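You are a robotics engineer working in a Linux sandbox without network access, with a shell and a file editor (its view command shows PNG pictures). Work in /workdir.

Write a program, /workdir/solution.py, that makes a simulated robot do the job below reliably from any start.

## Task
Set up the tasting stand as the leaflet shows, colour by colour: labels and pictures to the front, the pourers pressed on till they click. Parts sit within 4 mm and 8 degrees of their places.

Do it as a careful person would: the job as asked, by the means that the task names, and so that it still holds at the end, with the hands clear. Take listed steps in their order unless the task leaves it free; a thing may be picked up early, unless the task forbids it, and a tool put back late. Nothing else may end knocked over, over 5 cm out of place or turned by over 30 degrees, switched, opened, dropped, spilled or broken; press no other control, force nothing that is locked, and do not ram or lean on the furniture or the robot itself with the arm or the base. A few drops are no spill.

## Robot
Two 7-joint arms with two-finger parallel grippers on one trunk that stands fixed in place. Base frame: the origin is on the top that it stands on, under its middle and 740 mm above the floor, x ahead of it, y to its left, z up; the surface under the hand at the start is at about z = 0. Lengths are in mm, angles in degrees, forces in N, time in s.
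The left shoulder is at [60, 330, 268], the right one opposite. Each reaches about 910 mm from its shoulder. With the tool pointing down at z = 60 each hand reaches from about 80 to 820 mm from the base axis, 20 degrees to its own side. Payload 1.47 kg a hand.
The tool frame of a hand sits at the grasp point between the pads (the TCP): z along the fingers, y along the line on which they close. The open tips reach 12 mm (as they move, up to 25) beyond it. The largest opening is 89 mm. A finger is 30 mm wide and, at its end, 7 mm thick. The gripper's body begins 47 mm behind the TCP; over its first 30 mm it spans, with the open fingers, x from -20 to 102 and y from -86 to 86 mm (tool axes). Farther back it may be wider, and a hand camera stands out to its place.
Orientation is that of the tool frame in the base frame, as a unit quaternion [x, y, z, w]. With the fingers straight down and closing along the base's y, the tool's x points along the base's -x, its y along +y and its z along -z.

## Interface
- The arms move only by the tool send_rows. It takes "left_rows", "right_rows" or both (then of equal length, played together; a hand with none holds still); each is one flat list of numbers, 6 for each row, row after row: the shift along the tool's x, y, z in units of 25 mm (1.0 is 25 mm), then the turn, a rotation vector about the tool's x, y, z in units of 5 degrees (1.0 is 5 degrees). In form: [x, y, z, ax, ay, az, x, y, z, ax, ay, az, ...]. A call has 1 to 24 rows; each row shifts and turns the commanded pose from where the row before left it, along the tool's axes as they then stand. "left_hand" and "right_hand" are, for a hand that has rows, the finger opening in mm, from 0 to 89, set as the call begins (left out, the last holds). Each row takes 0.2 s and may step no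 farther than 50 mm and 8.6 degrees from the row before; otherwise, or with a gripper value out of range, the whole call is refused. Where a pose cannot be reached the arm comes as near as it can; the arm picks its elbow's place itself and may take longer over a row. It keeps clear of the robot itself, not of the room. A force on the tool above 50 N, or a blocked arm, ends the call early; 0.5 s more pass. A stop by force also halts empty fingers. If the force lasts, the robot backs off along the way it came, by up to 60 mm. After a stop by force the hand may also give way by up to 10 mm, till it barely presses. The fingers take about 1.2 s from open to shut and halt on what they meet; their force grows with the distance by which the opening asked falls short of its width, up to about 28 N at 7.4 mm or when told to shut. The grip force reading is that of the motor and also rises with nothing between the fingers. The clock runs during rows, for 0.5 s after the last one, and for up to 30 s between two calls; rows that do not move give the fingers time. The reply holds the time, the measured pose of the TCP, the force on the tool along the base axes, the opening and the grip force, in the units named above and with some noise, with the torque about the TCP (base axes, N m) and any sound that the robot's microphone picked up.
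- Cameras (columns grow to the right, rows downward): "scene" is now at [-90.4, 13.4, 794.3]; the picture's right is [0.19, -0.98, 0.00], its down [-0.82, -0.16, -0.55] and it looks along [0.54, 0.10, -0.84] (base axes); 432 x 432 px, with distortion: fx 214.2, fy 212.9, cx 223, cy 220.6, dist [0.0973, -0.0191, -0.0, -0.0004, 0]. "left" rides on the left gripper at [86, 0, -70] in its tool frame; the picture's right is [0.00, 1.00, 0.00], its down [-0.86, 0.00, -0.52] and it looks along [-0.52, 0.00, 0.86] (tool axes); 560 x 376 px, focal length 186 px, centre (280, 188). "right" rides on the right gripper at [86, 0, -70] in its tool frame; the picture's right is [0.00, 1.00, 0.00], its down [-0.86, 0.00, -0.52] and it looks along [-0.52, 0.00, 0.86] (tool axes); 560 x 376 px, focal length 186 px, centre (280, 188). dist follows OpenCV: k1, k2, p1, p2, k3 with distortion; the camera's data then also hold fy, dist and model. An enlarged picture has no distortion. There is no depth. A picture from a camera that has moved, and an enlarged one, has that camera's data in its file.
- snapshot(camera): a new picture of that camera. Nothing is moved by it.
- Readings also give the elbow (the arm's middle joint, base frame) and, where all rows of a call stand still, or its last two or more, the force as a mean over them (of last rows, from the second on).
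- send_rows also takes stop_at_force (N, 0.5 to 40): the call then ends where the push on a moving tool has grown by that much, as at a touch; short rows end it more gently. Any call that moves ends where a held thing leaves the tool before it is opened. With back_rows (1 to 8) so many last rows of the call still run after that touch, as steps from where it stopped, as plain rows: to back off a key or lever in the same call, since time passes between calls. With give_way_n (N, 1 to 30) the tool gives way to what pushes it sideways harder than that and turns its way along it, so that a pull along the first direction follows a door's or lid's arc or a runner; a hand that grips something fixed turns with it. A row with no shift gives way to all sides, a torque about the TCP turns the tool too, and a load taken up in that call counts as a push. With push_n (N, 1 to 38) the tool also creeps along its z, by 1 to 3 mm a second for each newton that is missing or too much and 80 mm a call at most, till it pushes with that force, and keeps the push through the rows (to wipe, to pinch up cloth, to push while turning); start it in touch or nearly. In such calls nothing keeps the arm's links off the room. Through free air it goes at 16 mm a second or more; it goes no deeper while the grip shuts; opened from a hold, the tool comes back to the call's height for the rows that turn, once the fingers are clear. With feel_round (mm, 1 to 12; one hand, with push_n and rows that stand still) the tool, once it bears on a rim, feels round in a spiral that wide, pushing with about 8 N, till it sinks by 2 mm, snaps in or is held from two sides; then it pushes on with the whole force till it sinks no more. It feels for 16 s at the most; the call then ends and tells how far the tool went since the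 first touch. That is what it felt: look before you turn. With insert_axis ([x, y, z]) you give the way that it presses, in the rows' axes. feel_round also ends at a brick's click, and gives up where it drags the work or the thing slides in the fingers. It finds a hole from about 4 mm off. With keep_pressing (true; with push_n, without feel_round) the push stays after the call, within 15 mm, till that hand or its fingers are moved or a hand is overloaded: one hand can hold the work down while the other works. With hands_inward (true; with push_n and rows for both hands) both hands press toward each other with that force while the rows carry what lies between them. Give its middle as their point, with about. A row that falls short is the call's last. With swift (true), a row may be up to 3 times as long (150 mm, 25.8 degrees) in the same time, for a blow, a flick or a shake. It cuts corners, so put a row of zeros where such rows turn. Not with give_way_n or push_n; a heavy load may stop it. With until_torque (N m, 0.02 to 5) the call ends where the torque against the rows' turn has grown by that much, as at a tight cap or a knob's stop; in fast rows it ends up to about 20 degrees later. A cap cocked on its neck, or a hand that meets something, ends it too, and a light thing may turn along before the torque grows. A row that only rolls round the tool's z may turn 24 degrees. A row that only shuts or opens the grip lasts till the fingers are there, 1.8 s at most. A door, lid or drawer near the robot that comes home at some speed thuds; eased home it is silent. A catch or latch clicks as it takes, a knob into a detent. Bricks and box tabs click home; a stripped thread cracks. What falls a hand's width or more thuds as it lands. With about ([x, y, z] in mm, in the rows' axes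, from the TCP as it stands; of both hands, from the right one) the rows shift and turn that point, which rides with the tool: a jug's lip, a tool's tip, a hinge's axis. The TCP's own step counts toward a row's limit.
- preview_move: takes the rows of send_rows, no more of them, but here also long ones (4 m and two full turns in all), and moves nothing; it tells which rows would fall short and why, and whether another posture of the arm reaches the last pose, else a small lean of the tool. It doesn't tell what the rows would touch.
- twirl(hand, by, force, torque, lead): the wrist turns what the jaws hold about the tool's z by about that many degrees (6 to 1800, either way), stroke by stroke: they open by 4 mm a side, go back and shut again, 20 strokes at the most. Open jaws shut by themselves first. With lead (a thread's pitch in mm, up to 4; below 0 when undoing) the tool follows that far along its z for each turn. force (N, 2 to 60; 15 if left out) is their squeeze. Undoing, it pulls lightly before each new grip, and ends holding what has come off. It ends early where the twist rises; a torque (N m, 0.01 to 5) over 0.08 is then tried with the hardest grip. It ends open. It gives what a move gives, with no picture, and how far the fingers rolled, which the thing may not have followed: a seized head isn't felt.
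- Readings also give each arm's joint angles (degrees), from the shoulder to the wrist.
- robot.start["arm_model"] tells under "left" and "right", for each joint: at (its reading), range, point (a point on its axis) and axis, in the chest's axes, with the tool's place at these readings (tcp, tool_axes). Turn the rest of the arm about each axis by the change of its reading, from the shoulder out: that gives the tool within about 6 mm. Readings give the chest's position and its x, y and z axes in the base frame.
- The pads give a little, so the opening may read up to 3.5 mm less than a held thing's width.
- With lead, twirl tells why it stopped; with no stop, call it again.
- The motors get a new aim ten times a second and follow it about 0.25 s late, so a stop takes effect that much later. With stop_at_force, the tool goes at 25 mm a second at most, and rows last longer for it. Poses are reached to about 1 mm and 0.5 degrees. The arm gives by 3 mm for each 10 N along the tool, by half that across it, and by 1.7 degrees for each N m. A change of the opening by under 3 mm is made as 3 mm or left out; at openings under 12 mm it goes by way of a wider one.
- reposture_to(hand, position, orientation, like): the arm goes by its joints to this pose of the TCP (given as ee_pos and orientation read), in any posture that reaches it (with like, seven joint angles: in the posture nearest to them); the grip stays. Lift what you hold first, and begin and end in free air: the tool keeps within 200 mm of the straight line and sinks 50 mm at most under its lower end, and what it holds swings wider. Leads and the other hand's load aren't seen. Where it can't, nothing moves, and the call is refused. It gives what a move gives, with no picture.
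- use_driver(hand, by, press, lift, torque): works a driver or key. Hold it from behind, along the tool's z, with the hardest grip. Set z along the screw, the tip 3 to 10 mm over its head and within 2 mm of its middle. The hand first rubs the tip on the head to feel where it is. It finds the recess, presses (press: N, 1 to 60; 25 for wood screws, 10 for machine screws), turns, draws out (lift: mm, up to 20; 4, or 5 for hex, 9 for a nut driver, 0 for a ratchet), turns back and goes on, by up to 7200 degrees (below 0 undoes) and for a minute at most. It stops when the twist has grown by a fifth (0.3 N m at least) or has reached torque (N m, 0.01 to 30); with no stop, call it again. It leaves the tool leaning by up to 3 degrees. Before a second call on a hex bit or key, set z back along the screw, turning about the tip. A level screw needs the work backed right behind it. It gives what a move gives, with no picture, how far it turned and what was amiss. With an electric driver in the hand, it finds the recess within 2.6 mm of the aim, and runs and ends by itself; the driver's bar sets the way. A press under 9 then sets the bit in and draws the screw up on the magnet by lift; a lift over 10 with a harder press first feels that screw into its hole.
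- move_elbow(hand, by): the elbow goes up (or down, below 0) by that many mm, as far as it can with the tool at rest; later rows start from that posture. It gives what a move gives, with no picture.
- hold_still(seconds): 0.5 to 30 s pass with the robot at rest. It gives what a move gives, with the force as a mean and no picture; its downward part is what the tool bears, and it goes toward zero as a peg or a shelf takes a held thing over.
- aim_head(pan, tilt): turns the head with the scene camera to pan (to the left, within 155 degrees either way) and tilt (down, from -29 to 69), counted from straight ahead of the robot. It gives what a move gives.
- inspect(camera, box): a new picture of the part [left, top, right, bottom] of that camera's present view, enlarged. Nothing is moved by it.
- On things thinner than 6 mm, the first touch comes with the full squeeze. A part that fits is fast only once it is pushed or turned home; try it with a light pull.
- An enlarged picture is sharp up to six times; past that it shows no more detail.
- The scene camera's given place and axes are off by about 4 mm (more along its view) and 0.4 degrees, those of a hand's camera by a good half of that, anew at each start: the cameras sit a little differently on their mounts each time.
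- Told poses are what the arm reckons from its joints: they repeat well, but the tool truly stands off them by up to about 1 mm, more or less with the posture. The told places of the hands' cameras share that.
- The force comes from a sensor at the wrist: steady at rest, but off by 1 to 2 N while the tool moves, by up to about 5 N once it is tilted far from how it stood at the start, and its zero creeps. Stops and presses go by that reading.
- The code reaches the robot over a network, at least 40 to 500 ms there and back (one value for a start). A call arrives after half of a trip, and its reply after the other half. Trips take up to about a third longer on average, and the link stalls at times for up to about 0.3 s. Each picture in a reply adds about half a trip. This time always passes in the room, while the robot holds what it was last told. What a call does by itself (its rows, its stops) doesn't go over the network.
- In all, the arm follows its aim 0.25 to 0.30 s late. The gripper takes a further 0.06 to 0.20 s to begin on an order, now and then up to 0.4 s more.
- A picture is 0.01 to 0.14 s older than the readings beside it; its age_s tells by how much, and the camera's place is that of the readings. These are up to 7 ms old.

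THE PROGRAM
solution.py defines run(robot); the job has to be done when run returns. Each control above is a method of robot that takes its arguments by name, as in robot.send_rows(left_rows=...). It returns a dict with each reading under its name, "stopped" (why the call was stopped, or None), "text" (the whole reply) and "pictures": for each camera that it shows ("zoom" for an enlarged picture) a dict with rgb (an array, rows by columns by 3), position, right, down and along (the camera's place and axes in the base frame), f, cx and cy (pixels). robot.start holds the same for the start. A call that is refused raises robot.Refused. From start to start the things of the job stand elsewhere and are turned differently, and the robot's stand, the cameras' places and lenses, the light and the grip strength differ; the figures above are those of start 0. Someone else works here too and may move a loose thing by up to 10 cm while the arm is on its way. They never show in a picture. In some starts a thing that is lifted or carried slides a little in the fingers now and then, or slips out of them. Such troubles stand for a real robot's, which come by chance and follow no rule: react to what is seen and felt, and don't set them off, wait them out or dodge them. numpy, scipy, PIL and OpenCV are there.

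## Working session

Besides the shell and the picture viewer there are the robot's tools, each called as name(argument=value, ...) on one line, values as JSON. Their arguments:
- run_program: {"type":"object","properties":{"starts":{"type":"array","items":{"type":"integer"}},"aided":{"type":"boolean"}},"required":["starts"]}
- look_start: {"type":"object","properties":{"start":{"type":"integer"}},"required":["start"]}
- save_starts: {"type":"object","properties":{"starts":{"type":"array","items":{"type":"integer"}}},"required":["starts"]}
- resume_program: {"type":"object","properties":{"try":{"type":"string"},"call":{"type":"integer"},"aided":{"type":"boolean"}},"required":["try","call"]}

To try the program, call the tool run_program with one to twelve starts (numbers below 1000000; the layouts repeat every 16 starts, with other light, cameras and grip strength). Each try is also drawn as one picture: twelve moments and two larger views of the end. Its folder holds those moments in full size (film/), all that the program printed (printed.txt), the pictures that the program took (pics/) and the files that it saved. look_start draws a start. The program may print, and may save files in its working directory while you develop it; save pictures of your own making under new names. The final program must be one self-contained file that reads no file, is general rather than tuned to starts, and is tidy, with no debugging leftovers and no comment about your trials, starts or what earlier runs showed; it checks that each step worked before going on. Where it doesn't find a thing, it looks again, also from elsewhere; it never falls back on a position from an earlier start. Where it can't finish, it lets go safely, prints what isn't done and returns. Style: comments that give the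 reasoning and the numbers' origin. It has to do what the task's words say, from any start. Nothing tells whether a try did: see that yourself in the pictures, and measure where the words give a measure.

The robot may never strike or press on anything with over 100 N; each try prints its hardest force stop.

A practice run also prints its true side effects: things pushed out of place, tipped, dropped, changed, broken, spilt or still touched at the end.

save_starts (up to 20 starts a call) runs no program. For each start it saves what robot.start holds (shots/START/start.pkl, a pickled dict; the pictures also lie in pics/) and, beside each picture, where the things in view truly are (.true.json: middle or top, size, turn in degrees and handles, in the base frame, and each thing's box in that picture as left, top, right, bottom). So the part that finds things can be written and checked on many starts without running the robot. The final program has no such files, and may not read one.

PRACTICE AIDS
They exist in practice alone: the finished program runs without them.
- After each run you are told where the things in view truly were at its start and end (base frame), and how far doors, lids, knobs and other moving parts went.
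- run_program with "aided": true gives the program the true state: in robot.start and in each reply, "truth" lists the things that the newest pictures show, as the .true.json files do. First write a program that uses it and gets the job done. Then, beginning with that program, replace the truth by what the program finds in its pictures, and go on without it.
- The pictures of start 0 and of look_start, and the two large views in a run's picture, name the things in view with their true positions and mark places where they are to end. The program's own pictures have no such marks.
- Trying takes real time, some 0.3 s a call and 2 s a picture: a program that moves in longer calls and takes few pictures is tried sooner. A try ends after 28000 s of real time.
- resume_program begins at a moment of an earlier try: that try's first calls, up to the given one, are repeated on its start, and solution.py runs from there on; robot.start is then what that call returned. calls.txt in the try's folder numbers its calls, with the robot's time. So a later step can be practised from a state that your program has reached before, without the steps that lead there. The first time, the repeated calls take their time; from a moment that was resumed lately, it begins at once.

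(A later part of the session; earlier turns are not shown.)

```bash
cd /workdir && cat src/c_view.py src/d_world.py
```

```text
# ----------------------------------------------------------------------------- pictures

# A hand camera in the tool's axes (x to the picture's right, y down it, z along the view).
CAMERA_MOUNT = shift(86, 0, -70) @ spin("y", -31.08) @ spin("z", 90)
PICTURE_SIZE = np.array([560, 376])
FOCAL_LENGTH = 186
SEAT_ERROR = (1.5, 1.5, 3.0, 0.2, 0.2, 0.2)     # how far off a hand camera is said to sit

# Tints are (log R/G, log B/G) against the grey table, so brightness and colour cast drop
# out. Each material is a line of tints, measured in pictures from glare to full colour.
TINTS = {
    "yellow": ((0.0, -0.42), (0.03, -1.05), (0.03, -1.8)),
    "orange": ((0.33, -0.14), (0.45, -0.4), (0.55, -0.85), (0.9, -1.2)),
    "green": ((-0.15, -0.1), (-0.35, -0.52), (-0.6, -1.0)),
    "blue": ((-0.22, 0.2), (-0.72, 0.39), (-1.4, 0.6)),
    "oak": ((0.17, -0.2), (0.27, -0.42)),           # the stand
    "pine": ((0.07, -0.14), (0.1, -0.27)),          # the boards that the parts come on
    "grey": ((0.02, -0.02), (-0.03, 0.08)),         # table, walls and paper
    "navy": ((-0.2, 0.45), (-0.6, 0.95)),           # the window frame
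}
COLOURS = ("yellow", "orange", "green", "blue")
TINT_STEP, TINT_LIMIT = 0.02, 2.0
TINT_WEIGHT = 1.3   # at an edge, tint counts for more than brightness: shadows don't change it


def tint_tables():
    """For each material, how likely it is at each tint: the nearest line wins, softly."""
    steps = np.arange(-TINT_LIMIT, TINT_LIMIT + TINT_STEP, TINT_STEP)
    tints = grid(steps, steps)
    weights = {}
    for name, line in TINTS.items():
        dots = np.concatenate([np.linspace(a, b, 25) for a, b in zip(line, line[1:])])
        weights[name] = np.exp(-length(tints[:, None] - dots).min(1) / 0.03)
    total = sum(weights.values())
    return {name: (weight / total).reshape(len(steps), -1).astype(np.float32)
            for name, weight in weights.items()}


TINT_TABLES = tint_tables()


class Camera:
    """A hand camera, with what has been learned about its seat and its colour cast."""

    def __init__(self, arm):
        self.arm = arm
        self.seat = np.eye(4)       # its true pose in the axes of its told pose
        self.cast = np.zeros(2)     # the tint in which it shows the grey table

    def enlarged(self, low, size):
        box = [int(edge) for edge in (*low, *(low + size))]
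        return self.arm.link.call("inspect", camera=self.arm.side, box=box)["pictures"]["zoom"]

    def snapshot(self):
        return self.arm.link.call("snapshot", camera=self.arm.side)["pictures"][self.arm.side]

    def wide_view(self):
        """The whole view at twice the detail, from four quarters brought to one exposure."""
        if self.arm.load is None and self.arm.opening < FULL_OPEN - 10:
            self.arm.set_fingers(FULL_OPEN)     # they hide less that way
        whole = self.snapshot()
        rgb = cv2.resize(whole["rgb"], None, fx=2, fy=2).astype(np.float32)
        width, height = PICTURE_SIZE
        for left, top in itertools.product((0, width), (0, height)):
            quarter = self.enlarged(np.array([left, top]) // 2, PICTURE_SIZE // 2)["rgb"]
            place = rgb[top:top + height, left:left + width]
            place[:] = quarter * (place.mean() / quarter.mean())
        doubled = {name: 2 * whole[name] for name in ("f", "cx", "cy")}
        return View(self, {**whole, **doubled, "rgb": rgb.clip(0, 255).astype(np.uint8)})

    def close_view(self, points):
        """The part of the view that holds these points, enlarged."""
        local = carry(inverse(self.arm.tool @ CAMERA_MOUNT), points)
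        pixels = local[:, :2] / local[:, 2:].clip(20) * FOCAL_LENGTH + PICTURE_SIZE / 2
        low, high = pixels.min(0).clip(0, PICTURE_SIZE), pixels.max(0).clip(0, PICTURE_SIZE)
        share = max(((high - low) / PICTURE_SIZE).max(), 0.2)
        if share > 0.9:
            return View(self, self.snapshot())
        size = np.round(PICTURE_SIZE * share)
        low = np.round((low + high - size) / 2).clip(0, PICTURE_SIZE - size)
        return View(self, self.enlarged(low, size))

    def learn_cast(self, views):
        """Takes the commonest tint of the table top in these views as grey."""
        spots = grid(range(60, 700, 8), range(-480, 600, 8), [0])
        tints = np.concatenate([view.at(view.tint, spots)[view.at(view.seen, spots) > 0]
                                for view in views])
        # Wood is warmer than the table, so the search begins among the cooler tints.
        self.cast = np.array([np.percentile(tints[:, 0], 35), np.percentile(tints[:, 1], 65)])
        for _ in range(20):
            weights = np.exp(-(length(tints - self.cast) / 0.04) ** 2)
            self.cast = weights @ tints / weights.sum()
        for view in views:
            view.maps.clear()


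class View:
    """One picture with its camera's pose, and maps of which material shows where."""

    def __init__(self, camera, picture):
        self.camera = camera
        self.rgb = picture["rgb"]
        self.told = shift(*picture["position"])
        axes = np.array([picture["right"], picture["down"], picture["along"]]).T
        self.told[:3, :3] = Rotation.from_matrix(axes).as_matrix()
        # The told centre counts from the picture's corner, array indices from a pixel's middle.
        self.lens = np.array([[picture["f"], 0, picture["cx"] - 0.5],
                              [0, picture["f"], picture["cy"] - 0.5], [0, 0, 1]])
        logs = np.log(cv2.GaussianBlur(self.rgb.astype(np.float32), (0, 0), 0.9) + 4)
        self.light = logs.max(2)
        self.contrast = np.dstack([logs.mean(2), TINT_WEIGHT * (logs[..., ::2] - logs[..., 1:2])])
        self.maps = {}      # only the one last asked for is kept: they take much memory
        self.seen = 1 - self.outline(self.own_arm(camera.arm))
        self.seen[[0, -1]] = self.seen[:, [0, -1]] = 0

    @staticmethod
    def own_arm(arm):
        """Convex pieces that cover the camera's own arm and gripper, with 2 mm to spare."""
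        inner, tip = arm.opening / 2, fingertip(arm.opening)
        linkage = knuckles(arm.opening)[:, None] + grid((-11, 11), (-11, 11), (-11, 11))
        finger = [np.r_[grid((-17, 17), (inner - 2.5, inner + 15), (tip - 42, tip - 11)),
                        grid((-17, 17), (inner - 2.5, inner + 9), [tip + 2])],
                  np.r_[linkage.reshape(-1, 3), grid((-16, 16), [inner / 2 + 2], [-55])]]
        pieces = finger + [piece * (1, -1, 1) for piece in finger]
        pieces.append(grid((-20, 23), (-48, 48), (-70, -48)))
        ball = 1.2 * unit(grid(*[(-1, 0, 1)] * 3))
        links = arm.link_balls(arm.frames([arm.joints]))[0, :, None] + LINK_BALLS[:, 4:, None] * ball
        return [carry(arm.tool, piece) for piece in pieces] + list(links)

    @property
    def pose(self):
        return self.told @ self.camera.seat

    @property
    def tint(self):
        return self.contrast[..., 1:] / TINT_WEIGHT

    @property
    def eye(self):
        return self.pose[:3, 3]

    def pixels(self, points, pose=None):
        rays = carry(inverse(self.pose if pose is None else pose), points)
        rays[..., 2] = rays[..., 2].clip(1)
        return (rays @ self.lens.T)[..., :2] / rays[..., 2:]

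    def at(self, image, points):
        """The image's values where these points show; its rim stands for all beyond it."""
        last = np.array(image.shape[1::-1]) - 1
        pixels = np.round(self.pixels(points)).clip(0, last).astype(int)
        return image[pixels[..., 1], pixels[..., 0]]

    def sees(self, points, screens):
        """Which points are in the picture, with none of these solids in front of them."""
        seen = self.at(self.seen, points) > 0
        if len(screens) and seen.any():
            steps = np.linspace(2, 13, 24)[:, None] ** 2
            sights = points[seen, None] + unit(self.eye - points[seen])[:, None] * steps
            seen[seen] = distance(screens, sights).min(1) > 1
        return seen

    def outline(self, pieces):
        """A mask of convex pieces, each given by its corners."""
        mask = np.zeros(self.rgb.shape[:2], np.uint8)
        for piece in pieces:
            local = carry(inverse(self.pose), piece)
            ahead, behind = local[local[:, 2] > 10, None], local[local[:, 2] <= 10]
            if len(ahead):      # what lies behind the camera is cut off 10 mm before it
                cuts = ahead + (behind - ahead) * (10 - ahead[..., 2:]) / (behind - ahead)[..., 2:]
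                pixels = self.pixels(np.r_[ahead[:, 0], cuts.reshape(-1, 3)], np.eye(4))
                hull = cv2.convexHull(pixels.astype(np.float32))
                cv2.fillConvexPoly(mask, np.round(hull).astype(np.int32), 1)
        return mask.astype(np.float32)

    def shows(self, material):
        """How likely each pixel is to show the material; zero behind the own hand."""
        if material not in self.maps:
            tint = (self.tint - self.camera.cast.astype(np.float32)).clip(-TINT_LIMIT, TINT_LIMIT)
            if material == "black":     # it has about a third of the picture's middle brightness
                level = np.median(self.light[::4, ::4][self.seen[::4, ::4] > 0])
                plain = ((0.3 - length(tint)) / 0.12).clip(0, 1)
                likely = ((level - self.light - 0.55) / 0.35).clip(0, 1) * plain
            else:
                index = np.round((tint + TINT_LIMIT) / TINT_STEP).astype(np.int16)
                likely = TINT_TABLES[material][index[..., 0], index[..., 1]]
            self.maps = {material: (likely * self.seen).astype(np.float32)}
        return self.maps[material]


def panel(pose, across, up, step, layer=0):
    """Patches over a rectangle in a pose's x-z plane, facing its -y.

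    A patch is its middle, its normal times its area, and the layer that it should match.
    """
    counts = [max(1, round((high - low) / step)) for low, high in (across, up)]
    x, z = (np.linspace(*span, 2 * count + 1)[1::2] for span, count in zip((across, up), counts))
    middles = carry(pose, grid(x, [0], z))
    area = np.ptp(across) * np.ptp(up) / len(middles)
    return np.c_[middles, np.tile([*(-pose[:3, 1] * area), layer], (len(middles), 1))]


def lid(height, along_x, along_y, step, layer=0):
    """Patches over a level rectangle, facing up."""
    return panel(shift(z=height) @ spin("x", -90), along_x, along_y, step, layer)


def casing(half_x, half_y, bottom, top, step):
    """Patches over the four sides and the bottom of a box."""
    sides = [panel(spin("z", turn) @ shift(y=-depth), (-width, width), (bottom, top), step)
             for turn, (width, depth) in zip((0, 90, 180, 270), [(half_x, half_y), (half_y, half_x)] * 2)]
    return sides + [panel(shift(z=bottom) @ spin("x", 90), (-half_x, half_x), (-half_y, half_y), step)]


def lathe(profile, step, layer=0):
    """Patches over a turned shape; its (radius, z) profile runs up the outside."""
    patches = []
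    for start, end in zip(np.array(profile), np.array(profile[1:])):
        count = max(1, round(length(end - start) / step))
        wider, higher = (end - start) / count
        for radius, z in np.linspace(start, end, 2 * count + 1)[1::2]:
            ways = ring(1, 1, max(3, round(2 * np.pi * radius / step)))
            normals = ways * (higher, higher, -wider) * 2 * np.pi * radius / len(ways)
            patches.append(np.c_[ways * (radius, radius, z), normals, np.full(len(ways), layer)])
    return np.concatenate(patches)


class Match:
    """Scores poses of a patch model by what the pictures show where its patches would be.

    Each view brings a stack of layers, positive where they suit the thing and negative
    where they don't. The score is their sum over the area (mm^2) turned to the cameras.

    For a loose part that area is taken as it covers the table behind it, so that standing
    and lying compare fairly. And as its glossy faces mirror the table at a slant, they then
    count less against a pose.
    """

    def __init__(self, patches, views, layers, loose=False):
        self.patches = np.concatenate(patches).astype(np.float32)
        self.views, self.loose = views, loose
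        self.layers = [np.asarray(stack, np.float32) for stack in layers]

    def __call__(self, poses):
        if len(poses) > 200:
            return np.concatenate([self(poses[i:i + 200]) for i in range(0, len(poses), 200)])
        middles, normals = self.patches[:, :3], self.patches[:, 3:6]
        layer = self.patches[:, 6].astype(np.int32)
        back = inverse(poses)
        ground = carry(poses, [middles.mean(0)])[:, 0] * (1, 1, 0)
        total = np.zeros(len(poses))
        for view, layers in zip(self.views, self.layers):
            eyes = carry(back, [view.eye])[:, 0].astype(np.float32)
            squares = (eyes ** 2).sum(1)[:, None] - 2 * eyes @ middles.T + (middles ** 2).sum(1)
            squares = squares.clip(50 ** 2)
            areas = (eyes @ normals.T - (middles * normals).sum(1)).clip(0) / np.sqrt(squares)
            onto = (view.lens @ (inverse(view.pose) @ poses)[:, :3]).astype(np.float32)
            rays = onto[:, :, :3] @ middles.T + onto[:, :, 3:]
            depth = rays[:, 2].clip(1)
            _, height, width = layers.shape
            columns = (rays[:, 0] / depth + 0.5).clip(0, width - 1).astype(np.int32)
            rows = (rays[:, 1] / depth + 0.5).clip(0, height - 1).astype(np.int32)
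            values = layers.ravel()[(layer * height + rows) * width + columns]
            if self.loose:
                values = np.maximum(values, values * areas / length(normals))
                areas *= length(ground - view.eye)[:, None] ** 2 / squares
            total += (values * areas * (depth > 1)).sum(1)
        return total


def climb(score, pose, spread, rounds=9, tries=70):
    """The best pose near a first guess, and its score, by a shrinking random search.

    spread is how far to search at first: three shifts and three turns, in the base's axes.
    """
    spread, middle = np.array(spread, float), np.zeros(6)
    place = shift(*pose[:3, 3])
    best = pose, -np.inf
    for _ in range(rounds):
        changes = middle + RANDOM.normal(size=(tries, 6)) * spread
        changes[0] = middle
        poses = place @ twist(changes) @ inverse(place) @ pose
        scores = score(poses)
        order = np.argsort(-scores)[:tries // 7]
        if scores[order[0]] > best[1]:
            best = poses[order[0]], scores[order[0]]
        middle = changes[order].mean(0)
        spread = 0.35 * spread + 0.65 * changes[order].std(0)
    return best


def on_table(places):
    """Level poses from rows of x, y and turn."""
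    return shift(places[:, 0], places[:, 1]) @ spin("z", places[:, 2])


def search(score, poses, spread, keep=3):
    """Climbs from the best few of many poses."""
    best = poses[np.argsort(-score(poses))[:keep]]
    return max((climb(score, pose, spread) for pose in best), key=lambda found: found[1])


def ring(radius, z, count=32):
    angles = np.radians(np.arange(count) * 360 / count)
< truncated lines 304-387 >
...ck([probe.levers(frame)] + [-probe.levers(probe.view.pose)
                                               * (probe.view.camera is camera) for camera in seats])
            for probe in probes])
        spreads = np.r_[freedom, SEAT_ERROR * len(seats)] + 1e-4
        so_far = np.concatenate([untwist(inverse(first) @ frame)]
                                + [untwist(camera.seat) for camera in seats])
        strength = np.concatenate([probe.strength for probe in probes])
        pixel = np.concatenate([probe.pixel for probe in probes])
        offsets, change = probes[0].offsets, np.zeros(len(spreads))
        # Each point is drawn to the edges near it, within a width that narrows step by step.
        for width in np.geomspace(reach / 2.5, 0.45, 14):
            widths = np.maximum(width, 0.8 * pixel)
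            pulls = strength * np.exp(-((offsets - (levers @ change)[:, None]) / widths) ** 2 / 2)
            fitting = pulls.max(1)
            # Neighbouring points err alike, so ten of them count as one.
            pulls /= (pulls.sum(1, keepdims=True) + 0.3) * 10 * widths ** 2
            change = np.linalg.solve((levers.T * pulls.sum(1)) @ levers + np.diag(spreads ** -2),
                                     levers.T @ (pulls @ offsets) - so_far / spreads ** 2)
        pose = frame @ twist(change[:6]) @ inverse(pivot)
        for camera, correction in zip(seats, change[6:].reshape(-1, 6)):
            camera.seat = camera.seat @ twist(correction)
    # A short outline, such as a bottle's neck, tells nearly as much as a long one.
    counts = [len(probe.points) for probe in probes]
    return pose, np.average(fitting, weights=1 / (np.repeat(counts, counts) + 15))


# ---------------------------------------------------------------- the room and its things
# All sizes here were measured in pictures from the hand cameras.

# The room's origin is the table's far right corner, where the two walls meet;
# its x points into the back wall and its y along it to the left.
TABLE_SIZE = (796, 1199)
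FRAME_DEPTH, FRAME_WIDTH, FRAME_FOOT, FRAME_SPAN = 38, 57, 204, (44, 1150)
FURNITURE = (
    ((0, -500, -500), (500, 2500, 2000)),           # back wall
    ((-2000, -500, -500), (500, 0, 2000)),          # side wall
    ((-FRAME_DEPTH, FRAME_SPAN[0], FRAME_FOOT), (100, FRAME_SPAN[1], 2000)),    # window
    ((-275, 1160, 380), (100, 2500, 2000)),         # shelf
    ((-2000, -100, -500), (-890, 150, 2000)),       # door frame
    ((-700, 1230, -100), (100, 2500, 140)),         # what stands on the bench
)
# The leaflet's page, 420 by 305, leans back on an easel; its origin is its lower edge's middle.
LEAFLET_PAGE = shift(y=-96.5) @ spin("x", -29)


# The robot's own trunk (foot, pole and head), and the feet of its arms.
TRUNK = [block(np.eye(4), (-150, -65, 0), (60, 65, 150), 60),
         block(np.eye(4), (-130, -40, 0), (-5, 40, 950), 35),
         block(np.eye(4), (-180, -90, 680), (20, 90, 950), 60)]
FEET = [drum(shift(SHOULDER[0], side * SHOULDER[1]), 60, 0, 300) for side in (1, -1)]
# The robot lets no hand come nearer to a foot's axis than this, as preview_move tells.
KEEP_OFF = [drum(shift(*foot[:2, 3]), radius, 0, top)
            for foot, _, _ in FEET for radius, top in ((84, 50), (78, 300))]

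# The stand's origin is under its middle; its front is toward -y. Each of its four columns
# has a pocket for the bottle at the back, a well for the cup and a slot for the tile.
STAND_HALF, STAND_TOP = (145, 85), 38
COLUMNS = (-105, -35, 35, 105)
POCKET_Y, WELL_Y, SLOT_Y = 54, -6.2, -64.5
POCKET_FLOOR, WELL_FLOOR, SLOT_FLOOR = 14, 30, 26
POCKET_HALF, WELL_RADIUS, SLOT_HALF, BEVEL = 19.2, 18.35, (25.25, 5.4), 1.5
BOARD_HALF, BOARD_TOP = (90, 145), 9
# One board is a rack, with pegs for the pourers and pairs of rails for the tiles.
PEGS, RAILS = grid((-45, 45), (30, 100)), grid((-45, 45), (-40, -110))


# Two opposite faces: frames whose y runs from one to the other, their distance, the flat
# part of them (half its width, its bottom and top) and a price for using them at all.
Grip = namedtuple("Grip", "frames width half bottom top price")
ALL_ROUND = spin("z", np.arange(0, 360, 15))
END_TO_END = spin("x", (90, -90))


class Part:
    """A loose part. Its origin is the middle of its foot; its label or picture faces -y."""

    kind = ""
    height = 0
    symmetry = 0        # the turn after which its shape is the same; 0 if it is round
    boxes = ()          # half width, half depth, bottom, top, radius of the upright edges
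    cover = ()          # balls that hold it: x, y, z, radius
    rests = ()          # how it is tipped in the ways that it can lie
    skin = ()           # patches; those of layer 0 show its colour, those of layer 1 don't
    skin_top = 0        # up to where it has its colour
    shells = ()         # convex bodies that give outlines, and whether each has its colour
    rims = ()           # closed lines on its top
    label = None        # points all over its label or picture, column by column
    grips = ()          # where it may be pinched
    seat = (0, 0)       # its y and z in a column of the stand
    depth = 0           # how far it goes into its seat
    proud = 2.0         # if it stands higher than this in its seat, it has caught on something

    def __init__(self, colour, pose=None):
        self.colour, self.pose = colour, pose
        self.last_place = None      # where it was before it went missing
        self.column = None          # the colour of the column in which it is seated
        self.attempts = self.failures = 0
        self.bad_picks = []         # tool poses at which taking it has come to nothing
        self.laid_out = False       # whether it has been laid down so as to be stood up
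        self.hemmed_in = False      # whether no hand could get at it
        self.clicked = False

    def __str__(self):
        return f"{self.colour} {self.kind}"

    @property
    def middle(self):
        return carry(self.pose, [(0, 0, self.height / 2)])[0]

    @property
    def upright(self):
        return lean(self.pose) < 20

    def lose(self, why):
        """Marks the part as missing, and returns the setback that tells of it."""
        self.last_place, self.pose, self.column = self.middle, None, None
        self.laid_out = self.clicked = False
        return Setback(f"the {self} {why}")

    def solids(self, margin=0.0, pose=None):
        return [block(self.pose if pose is None else pose, np.array([-x, -y, bottom]) - margin,
                      np.array([x, y, top]) + margin, max(rounding + margin, 0))
                for x, y, bottom, top, rounding in self.boxes]

    def balls(self, pose):
        balls = np.array(self.cover, float)
        return np.c_[carry(pose, balls[:, :3]), balls[:, 3]]

    def pieces(self, margin, pose=None):
        """Convex pieces that hold it, for masking it in pictures."""
        return [carry(self.pose if pose is None else pose,
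                      np.concatenate([oblong(x + margin, y + margin, z, max(rounding + margin, 0))
                                      for z in (bottom - margin, top + margin)]))
                for x, y, bottom, top, rounding in self.boxes]

    def lowered(self, poses, floor):
        """The poses, each at the height at which the part touches what is under it."""
        spine = np.concatenate([grid([0], [0], np.linspace(bottom, top, 7), [radius])
                                for _, radius, bottom, top, _ in self.boxes])
        points = carry(poses, spine[:, :3])
        lowest = points[..., 2] - spine[:, 3] * np.sin(np.radians(lean(poses)))[..., None]
        return shift(z=(floor(points) - lowest).max(-1)) @ poses

    def probes(self, view, pose, reach, screens):
        screens = screens + self.solids(-4, pose)[:1]
        probes = [EdgeProbe(view, pose, silhouette(body, view, pose, 2), reach,
                            self.colour if coloured else None, screens)
                  for body, coloured in self.shells]
        if carry(inverse(pose), [view.eye])[0, 2] > self.height + 15:
            probes += [EdgeProbe(view, pose, trace(rim, 1.5), reach, None, screens)
                       for rim in self.rims]
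        return probes


def turned(*profile):
    return np.concatenate([ring(radius, z) for radius, z in profile])


class Bottle(Part):
    kind, height, symmetry = "bottle", 126, 90
    skin_top = 100
    boxes = ((18, 18, 0, 98, 4), (10, 10, 98, 126, 10))
    cover = ((0, 0, 16, 24), (0, 0, 40, 24), (0, 0, 63, 24), (0, 0, 86, 24), (0, 0, 115, 14))
    rests = (spin("y", 90), spin("y", 62))      # flat, and with its shoulder on the stand
    skin = (*casing(16, 16, 3, 92, 10), lathe(((17.5, 92), (9, 100)), 8),
            lathe(((9.3, 104), (9.3, 126), (0, 126)), 10, layer=1))
    shells = ((np.r_[oblong(17.3, 17.3, 0, 5), oblong(17.3, 17.3, 92, 5), ring(9.5, 101)], False),
              (np.r_[oblong(16.3, 16.3, 4, 3.5), oblong(16.3, 16.3, 92, 3.5), ring(9, 101)], True),
              (turned((9.3, 100), (9.3, 125.5)), False))
    rims = (ring(8.3, 126), oblong(17, 17, 90, 6))
    label = grid(range(-10, 11), [-17.5], range(44, 84)).reshape(21, -1, 3)
    grips = (Grip(ALL_ROUND[::6], 36, 13, 4, 90, 0), Grip(ALL_ROUND[::6], 20, 0, 102, 126, 1))
    seat, depth = (POCKET_Y, POCKET_FLOOR), STAND_TOP - POCKET_FLOOR


class Pourer(Part):
    kind, height = "pourer", 54
    skin_top = 21
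    boxes = ((14, 14, 0, 22, 14), (4.5, 4.5, 22, 54, 4.5))
    cover = ((0, 0, 11, 17), (0, 0, 42, 13))
    rests = (spin("y", 90), spin("y", 107))     # on its cap alone, and on the spout's tip too
    skin = (lathe(((0, 0), (14, 0), (14, 19), (9, 22)), 6), lathe(((8.5, 22), (0, 29)), 6, layer=1))
    shells = ((turned((13.7, 0), (13.8, 19), (11.2, 21.5)), True),
              (turned((4, 28), (2, 53.7)), False))
    rims = (ring(8.7, 22),)
    grips = (Grip(ALL_ROUND, 28, 0, 0, 19, 0), Grip(ALL_ROUND[::6], 6.5, 0, 30, 54, 2))
    depth, proud = 14, 3.8      # it rests up to 2 mm high before the click
    seat = (POCKET_Y, POCKET_FLOOR + Bottle.height - depth)


class Cup(Part):
    kind, height = "cup", 50
    skin_top = 50
    boxes = ((18, 18, 0, 25, 18), (19.6, 19.6, 25, 50, 19.6))
    cover = ((0, 0, 15, 21), (0, 0, 36, 24))
    rests = (spin("y", 85), spin("y", 180))
    skin = (lathe(((0, 0), (15.5, 0), (19.7, 50), (16.5, 50)), 8),
            lathe(((16.5, 50), (0, 50)), 8, layer=1))
    shells = ((turned((15.9, 0.3), (19.9, 49.3), (19, 50)), True),)
    rims = (ring(17.2, 49.7),)
    grips = (Grip(ALL_ROUND, 39.5, 0, 24, 50, 0), Grip(shift(z=25) @ END_TO_END, 50, 9, -9, 9, 1.5))
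    seat, depth = (WELL_Y, WELL_FLOOR), STAND_TOP - WELL_FLOOR


class Tile(Part):
    kind, height, symmetry = "tile", 42, 180
    skin_top = 42
    boxes = ((24, 4.5, 0, 42, 1),)
    cover = tuple(grid((-12, 12), [0], (11, 31), [15]))
    rests = (spin("y", 90), spin("x", -90))     # on its side, and flat
    skin = (*casing(24, 4.5, 0, 42, 7), lid(42, (-24, 24), (-4.5, 4.5), 5))
    shells = ((np.r_[oblong(22.8, 3.3, 0), oblong(23.9, 4.4, 1.2, 1.5),
                     oblong(23.9, 4.4, 40.8, 1.5), oblong(22.8, 3.3, 42)], True),)
    label = grid(range(-10, 11), [-4.5], range(12, 31)).reshape(21, -1, 3)
    header = grid(range(-10, 11), [-4.5], range(31, 41)).reshape(21, -1, 3)    # blank if upside down
    grips = (Grip(ALL_ROUND[::12], 9, 23, 1, 41, 0), Grip(ALL_ROUND[6::12], 48, 4, 1, 41, 1),
             Grip(shift(z=21) @ END_TO_END, 42, 23, -4, 4, 1))
    seat, depth = (SLOT_Y, SLOT_FLOOR), STAND_TOP - SLOT_FLOOR


class World:
    """What has been seen so far."""

    def __init__(self):
        self.room = self.leaflet = self.stand = self.rack = None
        self.columns = {}   # each colour's x on the stand
        self.boards, self.parts = [], []
        self.doubt = 0      # how far the furniture may be from where it is thought to be
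        self.surveyed = False
        self.unsure = False     # whether things at the stand were not as thought

    def leaflet_solid(self):
        return block(self.leaflet @ LEAFLET_PAGE, (-212, -1, -60), (212, 150, 307))

    def stand_solid(self):
        x, y = STAND_HALF
        return block(self.stand, (-x, -y, 0), (x, y, STAND_TOP))

    def floor(self, points):
        """The height of what lies under these points: table, board or stand."""
        heights = np.zeros(points.shape[:-1])
        tops = [(board, BOARD_HALF, BOARD_TOP) for board in self.boards]
        for pose, half, top in tops + [(self.stand, STAND_HALF, STAND_TOP)]:
            heights[(np.abs(carry(inverse(pose), points)[..., :2]) < half).all(-1)] = top
        return heights

    def screens(self, without=()):
        """What may stand between a camera and a part."""
        return [self.stand_solid(), self.leaflet_solid()] + [
            solid for part in self.parts if part.pose is not None and part not in without
            for solid in part.solids()]

    def ground(self):
        """The table and the boards."""
        x, y = BOARD_HALF
        return [block(self.room, (-2000, -500, -500), (500, 2500, 0))] + [
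            block(board, (-x, -y, 0), (x, y, BOARD_TOP)) for board in self.boards]

    def fixtures(self):
        doubt = np.array([self.doubt, self.doubt, 0])
        return [*TRUNK, self.leaflet_solid()] + [block(self.room, low - doubt, high + doubt)
                                                 for low, high in FURNITURE]

    def things(self, without=()):
        """All that stands on the ground or round it."""
        solids = self.fixtures()
        if not self.surveyed:       # a bottle may stand anywhere on the table
            return solids + [block(self.room, (-TABLE_SIZE[0], 0, 0), (0, TABLE_SIZE[1], 140))]
        solids += [drum(self.rack @ shift(*peg), 9.5, 0, 18) for peg in PEGS]
        solids += [block(self.rack @ shift(*rail), (-22, -11, 0), (22, 11, 18)) for rail in RAILS]
        return solids + self.screens(without)

    def solids(self, without=()):
        return self.ground() + self.things(without)

    def seat(self, part, colour):
        return self.stand @ shift(self.columns[colour], *part.seat)

    def seated(self, kind, colour):
        return next((part for part in self.parts
                     if isinstance(part, kind) and part.column == colour), None)

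    def column_under(self, part):
        """The colour of a column in whose seat the part stands, whichever way it faces."""
        for colour in self.columns:
            off = inverse(self.seat(part, colour)) @ part.pose
            if length(off[:2, 3]) < 4 and abs(off[2, 3]) < part.proud + 0.5 and lean(off) < 6:
                return colour
        return None

    def loose(self):
        return [part for part in self.parts if part.pose is not None and not part.column]

    def move_stand(self, pose):
        for part in self.parts:
            if part.column:
                part.pose = pose @ inverse(self.stand) @ part.pose
        self.stand = pose
```

```bash
cd /workdir && cat src/e_find.py
```

```text
# ------------------------------------------------------------------------ finding things

def find_room(views, guess):
    """The room's pose, from the blue window frame on the wall behind the table."""
    face = shift(x=-FRAME_DEPTH) @ spin("z", -90)      # its x runs toward the side wall
    (right, left), low, high = FRAME_SPAN, FRAME_FOOT, FRAME_FOOT + FRAME_WIDTH
    patches = [panel(face, (-left, -right), (low, high), 14),
               panel(face, (-left, FRAME_WIDTH - left), (high, 480), 14),
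               panel(face, (-right - FRAME_WIDTH, -right), (high, 480), 14),
               panel(face, (-left, -right), (low - 28, low), 14, layer=1),
               panel(face, (-right, 28 - right), (low, 400), 14, layer=1),
               panel(face, (-left - 28, -left), (low, 400), 14, layer=1)]
    layers = [(view.shows("navy") - 0.2 * view.seen, -view.shows("navy")) for view in views]
    match = Match(patches, views, layers)
    middle = shift(y=(left + right) / 2)                # turned about this, it settles sooner
    poses = guess @ middle @ on_table(grid(range(-45, 61, 15), range(-120, 121, 30),
                                           range(-8, 9, 2)))
    pose, score = search(lambda poses: match(poses @ inverse(middle)), poses, (15, 20, 0, 0, 0, 1.5))
    return pose @ inverse(middle), score


def fit_room(views, world):
    """The room's exact pose, from the table's two free edges and the feet of the two walls."""
    depth, width = TABLE_SIZE
    rim = trace(np.array([(0, 0, 0), (-depth, 0, 0), (-depth, width, 0), (0, width, 0.0)]), 6)
    free = (rim[:, 0] < 1 - depth) | (rim[:, 1] > width - 1)
    screens = [world.leaflet_solid(), *TRUNK]

    def probes_at(pose, reach):
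        return [EdgeProbe(view, pose, rim[chosen], reach, material, screens)
                for view in views for chosen, material in ((free, "grey"), (~free, None))]

    return fit_edges(probes_at, world.room, (20, 20, 0, 0, 0, 2), (36, 18, 9),
                     shift(-depth / 2, width / 2))


def find_leaflet(views):
    """The leaflet's pose, from where the brown drawings lie on its white page."""
    page = LEAFLET_PAGE
    drawings = (((59, 196), (27, 109)), ((-80, 35), (28, 80)), ((-185, -112), (180, 213)))
    margins = (((-208, 208), (2, 16)), ((-208, -198), (16, 300)), ((199, 208), (16, 300)),
               ((47, 56), (16, 140)), ((56, 199), (113, 145)), ((-198, -96), (75, 105)),
               ((-198, -100), (140, 168)), ((-198, -100), (224, 245)))
    patches = [panel(page, *spans, 11) for spans in drawings]
    patches += [panel(page, *spans, 11, layer=1) for spans in margins]
    inks = [view.seen - view.shows("grey") for view in views]
    match = Match(patches, views, [(ink - 0.3 * view.seen, -1.3 * ink)
                                   for view, ink in zip(views, inks)])
    # It stands somewhere ahead, with its page more or less toward the robot.
    places = grid(range(420, 780, 16), range(-400, 401, 16), range(-50, 51, 5))
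    poses = spin("z", places[:, 2]) @ shift(places[:, 0], places[:, 1]) @ spin("z", -90)
    return search(match, poses, (12, 12, 0, 0, 0, 3))


def table_places(room, step, turns):
    """Level poses all over the table."""
    return room @ on_table(grid(np.arange(-step / 2, -TABLE_SIZE[0], -step),
                                np.arange(step / 2, TABLE_SIZE[1], step), turns))


def stand_openings(bevel, z):
    shapes = ((POCKET_Y, oblong(POCKET_HALF + bevel, POCKET_HALF + bevel, z)),
              (WELL_Y, ring(WELL_RADIUS + bevel, z)),
              (SLOT_Y, oblong(SLOT_HALF[0] + bevel, SLOT_HALF[1] + bevel, z)))
    return [loop + (x, y, 0) for x in COLUMNS for y, loop in shapes]


def fit_stand(views, pose, screens=(), reaches=(6, 3), seats=()):
    """Fits the rim of the stand's top, and the upper and lower edges of its openings' bevels."""
    upper = stand_openings(BEVEL, STAND_TOP) + [oblong(*STAND_HALF, STAND_TOP)]
    upper = np.concatenate([trace(loop, 4) for loop in upper])
    lower = np.concatenate([trace(loop, 4) for loop in stand_openings(0, STAND_TOP - BEVEL)])
    bevels = np.cross((0, 0, 1), lower[:, 3:]) + (0, 0, 1)

    def probes_at(pose, reach):
        probes = []
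        for view in views:
            sights = unit(carry(inverse(pose), [view.eye]) - lower[:, :3])
            lines = np.r_[upper, lower[(sights * bevels).sum(1) > 0.6]]
            probes.append(EdgeProbe(view, pose, lines, reach, screens=screens))
        return probes

    return fit_edges(probes_at, pose, (10, 10, 0, 0, 0, 5), reaches, seats=seats)


def find_stand(views, room):
    """The stand's rough pose: an oak top with four coloured discs and a row of dark pockets."""
    x, y = STAND_HALF
    patches = [lid(STAND_TOP, (-x, x), span, 19) for span in ((-y, WELL_Y - 22), (WELL_Y + 22, y))]
    for column in COLUMNS:
        across = (column - 14, column + 14)
        patches += [lid(WELL_FLOOR + 4, across, (WELL_Y - 14, WELL_Y + 14), 9, layer=1),
                    lid(STAND_TOP, across, (POCKET_Y - 17, POCKET_Y + 3), 10, layer=2),
                    lid(STAND_TOP, across, (-POCKET_Y - 3, -POCKET_Y + 17), 10, layer=3)]
    layers = []
    for view in views:
        coloured = sum(view.shows(colour) for colour in COLOURS)
        shade = (np.median(view.light) - view.light) * view.shows("oak")
        layers.append(np.array([view.shows("oak") - 0.5 * view.shows("grey"),
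                                4 * coloured - 2 * view.seen, 2 * shade, -2 * shade]))
    rough = Match([np.concatenate(patches)[::5]], views, layers)
    poses = table_places(room, 22, range(0, 180, 10))
    poses = poses[np.argsort(-rough(poses))[:4]]
    return search(Match(patches, views, layers), np.r_[poses, poses @ spin("z", 180)],
                  (10, 10, 0, 0, 0, 5), keep=8)


def read_columns(views, stand):
    """Which colour belongs in which column, from the discs in the wells."""
    discs = carry(stand, ring(8, WELL_FLOOR, 8) + grid(COLUMNS, [WELL_Y], [0])[:, None])
    amounts = [sum(view.at(view.shows(colour), discs).mean(1) for view in views)
               for colour in COLOURS]
    _, numbers = linear_sum_assignment(amounts, maximize=True)
    return {colour: COLUMNS[number] for colour, number in zip(COLOURS, numbers)}


def find_boards(views, room):
    """The two pine boards that the parts come on."""
    x, y = BOARD_HALF
    patches = [lid(BOARD_TOP, (-x, x), (-y, y), 12)]
    layers = [[view.shows("pine") - 1.2 * view.shows("grey") - 0.1 * view.shows("oak")]
              for view in views]
    match = Match(patches, views, layers)
    poses = table_places(room, 30, range(0, 180, 15))
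    scores = Match([patches[0][::7]], views, layers)(poses)
    rim = trace(oblong(x, y, BOARD_TOP), 4)
    boards = []
    for _ in range(2):
        rough, _ = search(match, poses[np.argsort(-scores)[:10]], (12, 12, 0, 0, 0, 6))
        boards.append(fit_edges(lambda pose, reach: [EdgeProbe(view, pose, rim, reach) for view in views],
                                rough, (10, 10, 0, 0, 0, 5), (12, 6, 4))[0])
        scores[length(poses[:, :2, 3] - rough[:2, 3]) < 2 * y] = -np.inf
    return boards


def open_table(view, world, known=()):
    """Where a view shows the table top, less all that has a part's colours without being one."""
    table = carry(world.room, grid((6 - TABLE_SIZE[0], 30), (-30, TABLE_SIZE[1] - 6), [0]))
    x, y = STAND_HALF
    decoys = [*map(corners, TRUNK), carry(world.leaflet @ LEAFLET_PAGE, grid((-205, 205), [0], (18, 305))),
              carry(world.stand, grid((-x, x), (-y - 1, -y + 1), (4, STAND_TOP - 4)))]
    decoys += [carry(world.stand, loop) for loop in stand_openings(3, STAND_TOP)]
    decoys += [piece for part in known for piece in part.pieces(3)]
    return view.seen * view.outline([table]) * (1 - view.outline(decoys))


def colour_layers(view, colour, world, without):
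    """Layers for the skin of a part of this colour, and last the mask that they are cut to.

    Another colour says nothing: that part may stand in front.
    """
    known = [part for part in world.parts if part.pose is not None and part not in without
             and colour in (part.colour, "black")]
    mask, own = open_table(view, world, known), view.shows(colour)
    bare = (view.shows("grey") + view.shows("pine") + view.shows("oak")) * (1 - own)
    return np.array([(own - 0.35 * bare) * mask, -0.5 * own * mask, mask])


def colour_spots(views, layers, colour, world):
    """Up to twelve places over which several views show a colour."""
    spots = table_places(world.room, 8, [0])[:, :3, 3]
    spots[:, 2] = world.floor(spots)
    points = spots + grid([0], [0], (10, 18) if colour == "black" else (8, 24, 42, 90))[:, None]
    steep = [(4 * unit(view.eye - spots)[:, 2] - 1.6).clip(0, 1) for view in views]
    hits = np.array([weight * view.at(cv2.blur(view.shows(colour) * stack[-1], (11, 11)), points)
                     for view, stack, weight in zip(views, layers, steep)])
    chances = sum(weight * view.at(stack[-1], points)
                  for view, stack, weight in zip(views, layers, steep))
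    votes = ((hits.sum(0) - hits.max(0)) / (chances - 0.5).clip(1)).max(0)
    if colour == "black":       # a shadow is long or wide, a pourer isn't
        votes -= 1.7 * cv2.blur(votes.reshape(-1, round(TABLE_SIZE[1] / 8)), (9, 9)).ravel()
    votes[distance(world.fixtures() + FEET, spots) < 10] = 0
    found = []
    while len(found) < 12 and votes.max() > 0.12:
        found.append(spots[votes.argmax()])
        votes[length(spots - found[-1]) < 36] = 0
    return found


def settle(part, match, world, spot):
    """For each way a part can stand or lie near a spot, the pose that suits its colour best."""
    def resting(middles):
        return part.lowered(middles @ shift(z=-part.height / 2), world.floor)

    found = []
    for tip in (np.eye(4), *part.rests):
        level = abs(tip[2, 2]) > 0.9
        places = grid((-16, -8, 0, 8, 16), (-16, -8, 0, 8, 16),
                      range(0, max(part.symmetry, 1) if level else 360, 20))
        middle, _ = search(lambda middles: match(resting(middles)),
                           shift(*spot[:2]) @ on_table(places) @ tip,
                           (5, 5, 0, 0, 0, 9), keep=1 if level else 2)
        found.append(resting(middle))
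    return found


def fit_part(part, views, pose, screens, freedom=None, reaches=(6, 3, 2), axes=np.eye(4)):
    """A part's exact pose near a rough one, from its outlines, and the share of them that fits."""
    if freedom is None:
        freedom = (6, 6, 1, 0, 0, 12) if lean(pose) < 1 else (6, 6, 4, 6, 6, 12)
    pivot = shift(z=part.height / 2)
    pivot[:3, :3] = pose[:3, :3].T @ axes[:3, :3]
    return fit_edges(lambda pose, reach: [probe for view in views
                                          for probe in part.probes(view, pose, reach, screens)],
                     pose, freedom, reaches, pivot)


def pin_down(part, views, layers, world, spot, hints=()):
    """The best pose for a part near a spot, and its merit.

    That is the share of its outlines that fits, lessened if little of its colour shows.
    """
    match = Match(part.skin, views, layers, loose=True)
    guesses = settle(part, match, world, spot)
    guesses = [guess for guess, score in zip(guesses, match(np.array(guesses))) if score > 0]
    guesses += hints
    if not guesses:
        part.debug = 0, 0
        return np.eye(4), 0.0
    # Colour alone hardly tells which end is which, nor how a square body is turned.
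    end_over_end = shift(z=part.skin_top) @ spin("y", 180)
    guesses += [part.lowered(guess @ end_over_end @ spin("z", 180), world.floor)
                for guess in guesses if abs(lean(guess) - 90) < 6]
    if part.symmetry and lean(guesses[0]) < 1:
        guesses += list(guesses[0] @ spin("z", (-30, -15, 15, 30, 45)))
    poses, shares = zip(*[fit_part(part, views, guess, world.screens([part])) for guess in guesses])
    colours = match(np.array(poses))
    best = np.argmax(np.array(shares) + 0.3 * colours / np.abs(colours).max().clip(1))
    covered = Match(part.skin, views, [(stack[-1], 0 * stack[-1]) for stack in layers], loose=True)
    filled = colours[best] / (covered(poses[best][None])[0] + 300)
    part.debug = shares[best], filled
    return poses[best], shares[best] * np.clip(filled / 0.15, 0, 1)


def print_on(label, pose, views, screens):
    """How much print shows where a label would be in this pose; NaN if no view tells.

    Print changes from line to line, whereas glare and mirror images are broad or run
    lengthwise. The measure is the mean change for each mm up the face.
    """
    points = carry(pose, label)
    middle = points.mean((0, 1))
    facing = [-pose[:3, 1] @ unit(view.eye - middle)
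              * (view.sees(points[::4, ::4].reshape(-1, 3), screens).mean() > 0.9) for view in views]
    if max(facing) < 0.25:
        return np.nan
    view = views[np.argmax(facing)]
    face = cv2.remap(view.contrast, view.pixels(points).astype("f4"), None, cv2.INTER_LINEAR)
    return np.median(length(np.diff(cv2.blur(face, (3, 1)), axis=1)).clip(0, 0.1).mean(1))


def colour_share(part, views, world):
    """How much of a part's place has its colour, in the best view; NaN if none shows it well."""
    patches = np.concatenate(part.skin)
    patches = patches[patches[:, 6] == 0]
    points, normals = carry(part.pose, patches[:, :3]), unit(patches[:, 3:6]) @ part.pose[:3, :3].T
    shares = []
    for view in views:
        if length(view.eye - part.middle) < 2.2 * view.lens[0, 0]:      # 2.2 mm to a pixel
            facing = points[(normals * unit(view.eye - points)).sum(1) > 0.3]
            seen = view.sees(facing, world.screens([part]))
            if seen.sum() > 4 + len(facing) / 2:
                shares.append(view.at(view.shows(part.colour), facing[seen]).mean())
    return max(shares, default=np.nan)


def find_parts(views, world, wanted):
    """Gives the wanted parts their rough poses, or None where they don't show."""
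    for part in wanted:
        part.pose = None
    for colour in (*COLOURS, "black"):
        missing = [part for part in wanted if part.colour == colour]
        if not missing:
            continue
        layers = {view: colour_layers(view, colour, world, missing) for view in views}
        offers = {type(part): [] for part in missing}
        for spot in colour_spots(views, layers.values(), colour, world):
            near = [view for view in views if view.sees(spot[None] + (0, 0, 20), world.screens())[0]]
            near = sorted(near, key=lambda view: length(view.eye - spot))[:4]
            for kind in offers if len(near) > 1 else ():
                offer = kind(colour)
                offer.pose, merit = pin_down(offer, near, [layers[view] for view in near], world, spot)
                offers[kind].append((merit, offer))
        for part, (merit, offer) in share_out(missing, offers).items():
            part.pose = offer.pose
            part.debug = merit, *offer.debug


def share_out(parts, offers):
    """An offer for as many parts as can have one, such that no two fill the same space."""
    def in_order(order):
        chosen = {}
        for part in order:
            taken = [solid for _, offer in chosen.values() for solid in offer.solids()]
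            free = [(merit, offer) for merit, offer in offers[type(part)] if merit > 0.22
                    and (not taken or distance(taken, offer.middle[None])[0] > 8)]
            if free:
                chosen[part] = max(free, key=lambda entry: entry[0])
        return chosen

    return max(map(in_order, itertools.permutations(parts)),
               key=lambda chosen: sum(merit - 0.2 for merit, _ in chosen.values()))
```

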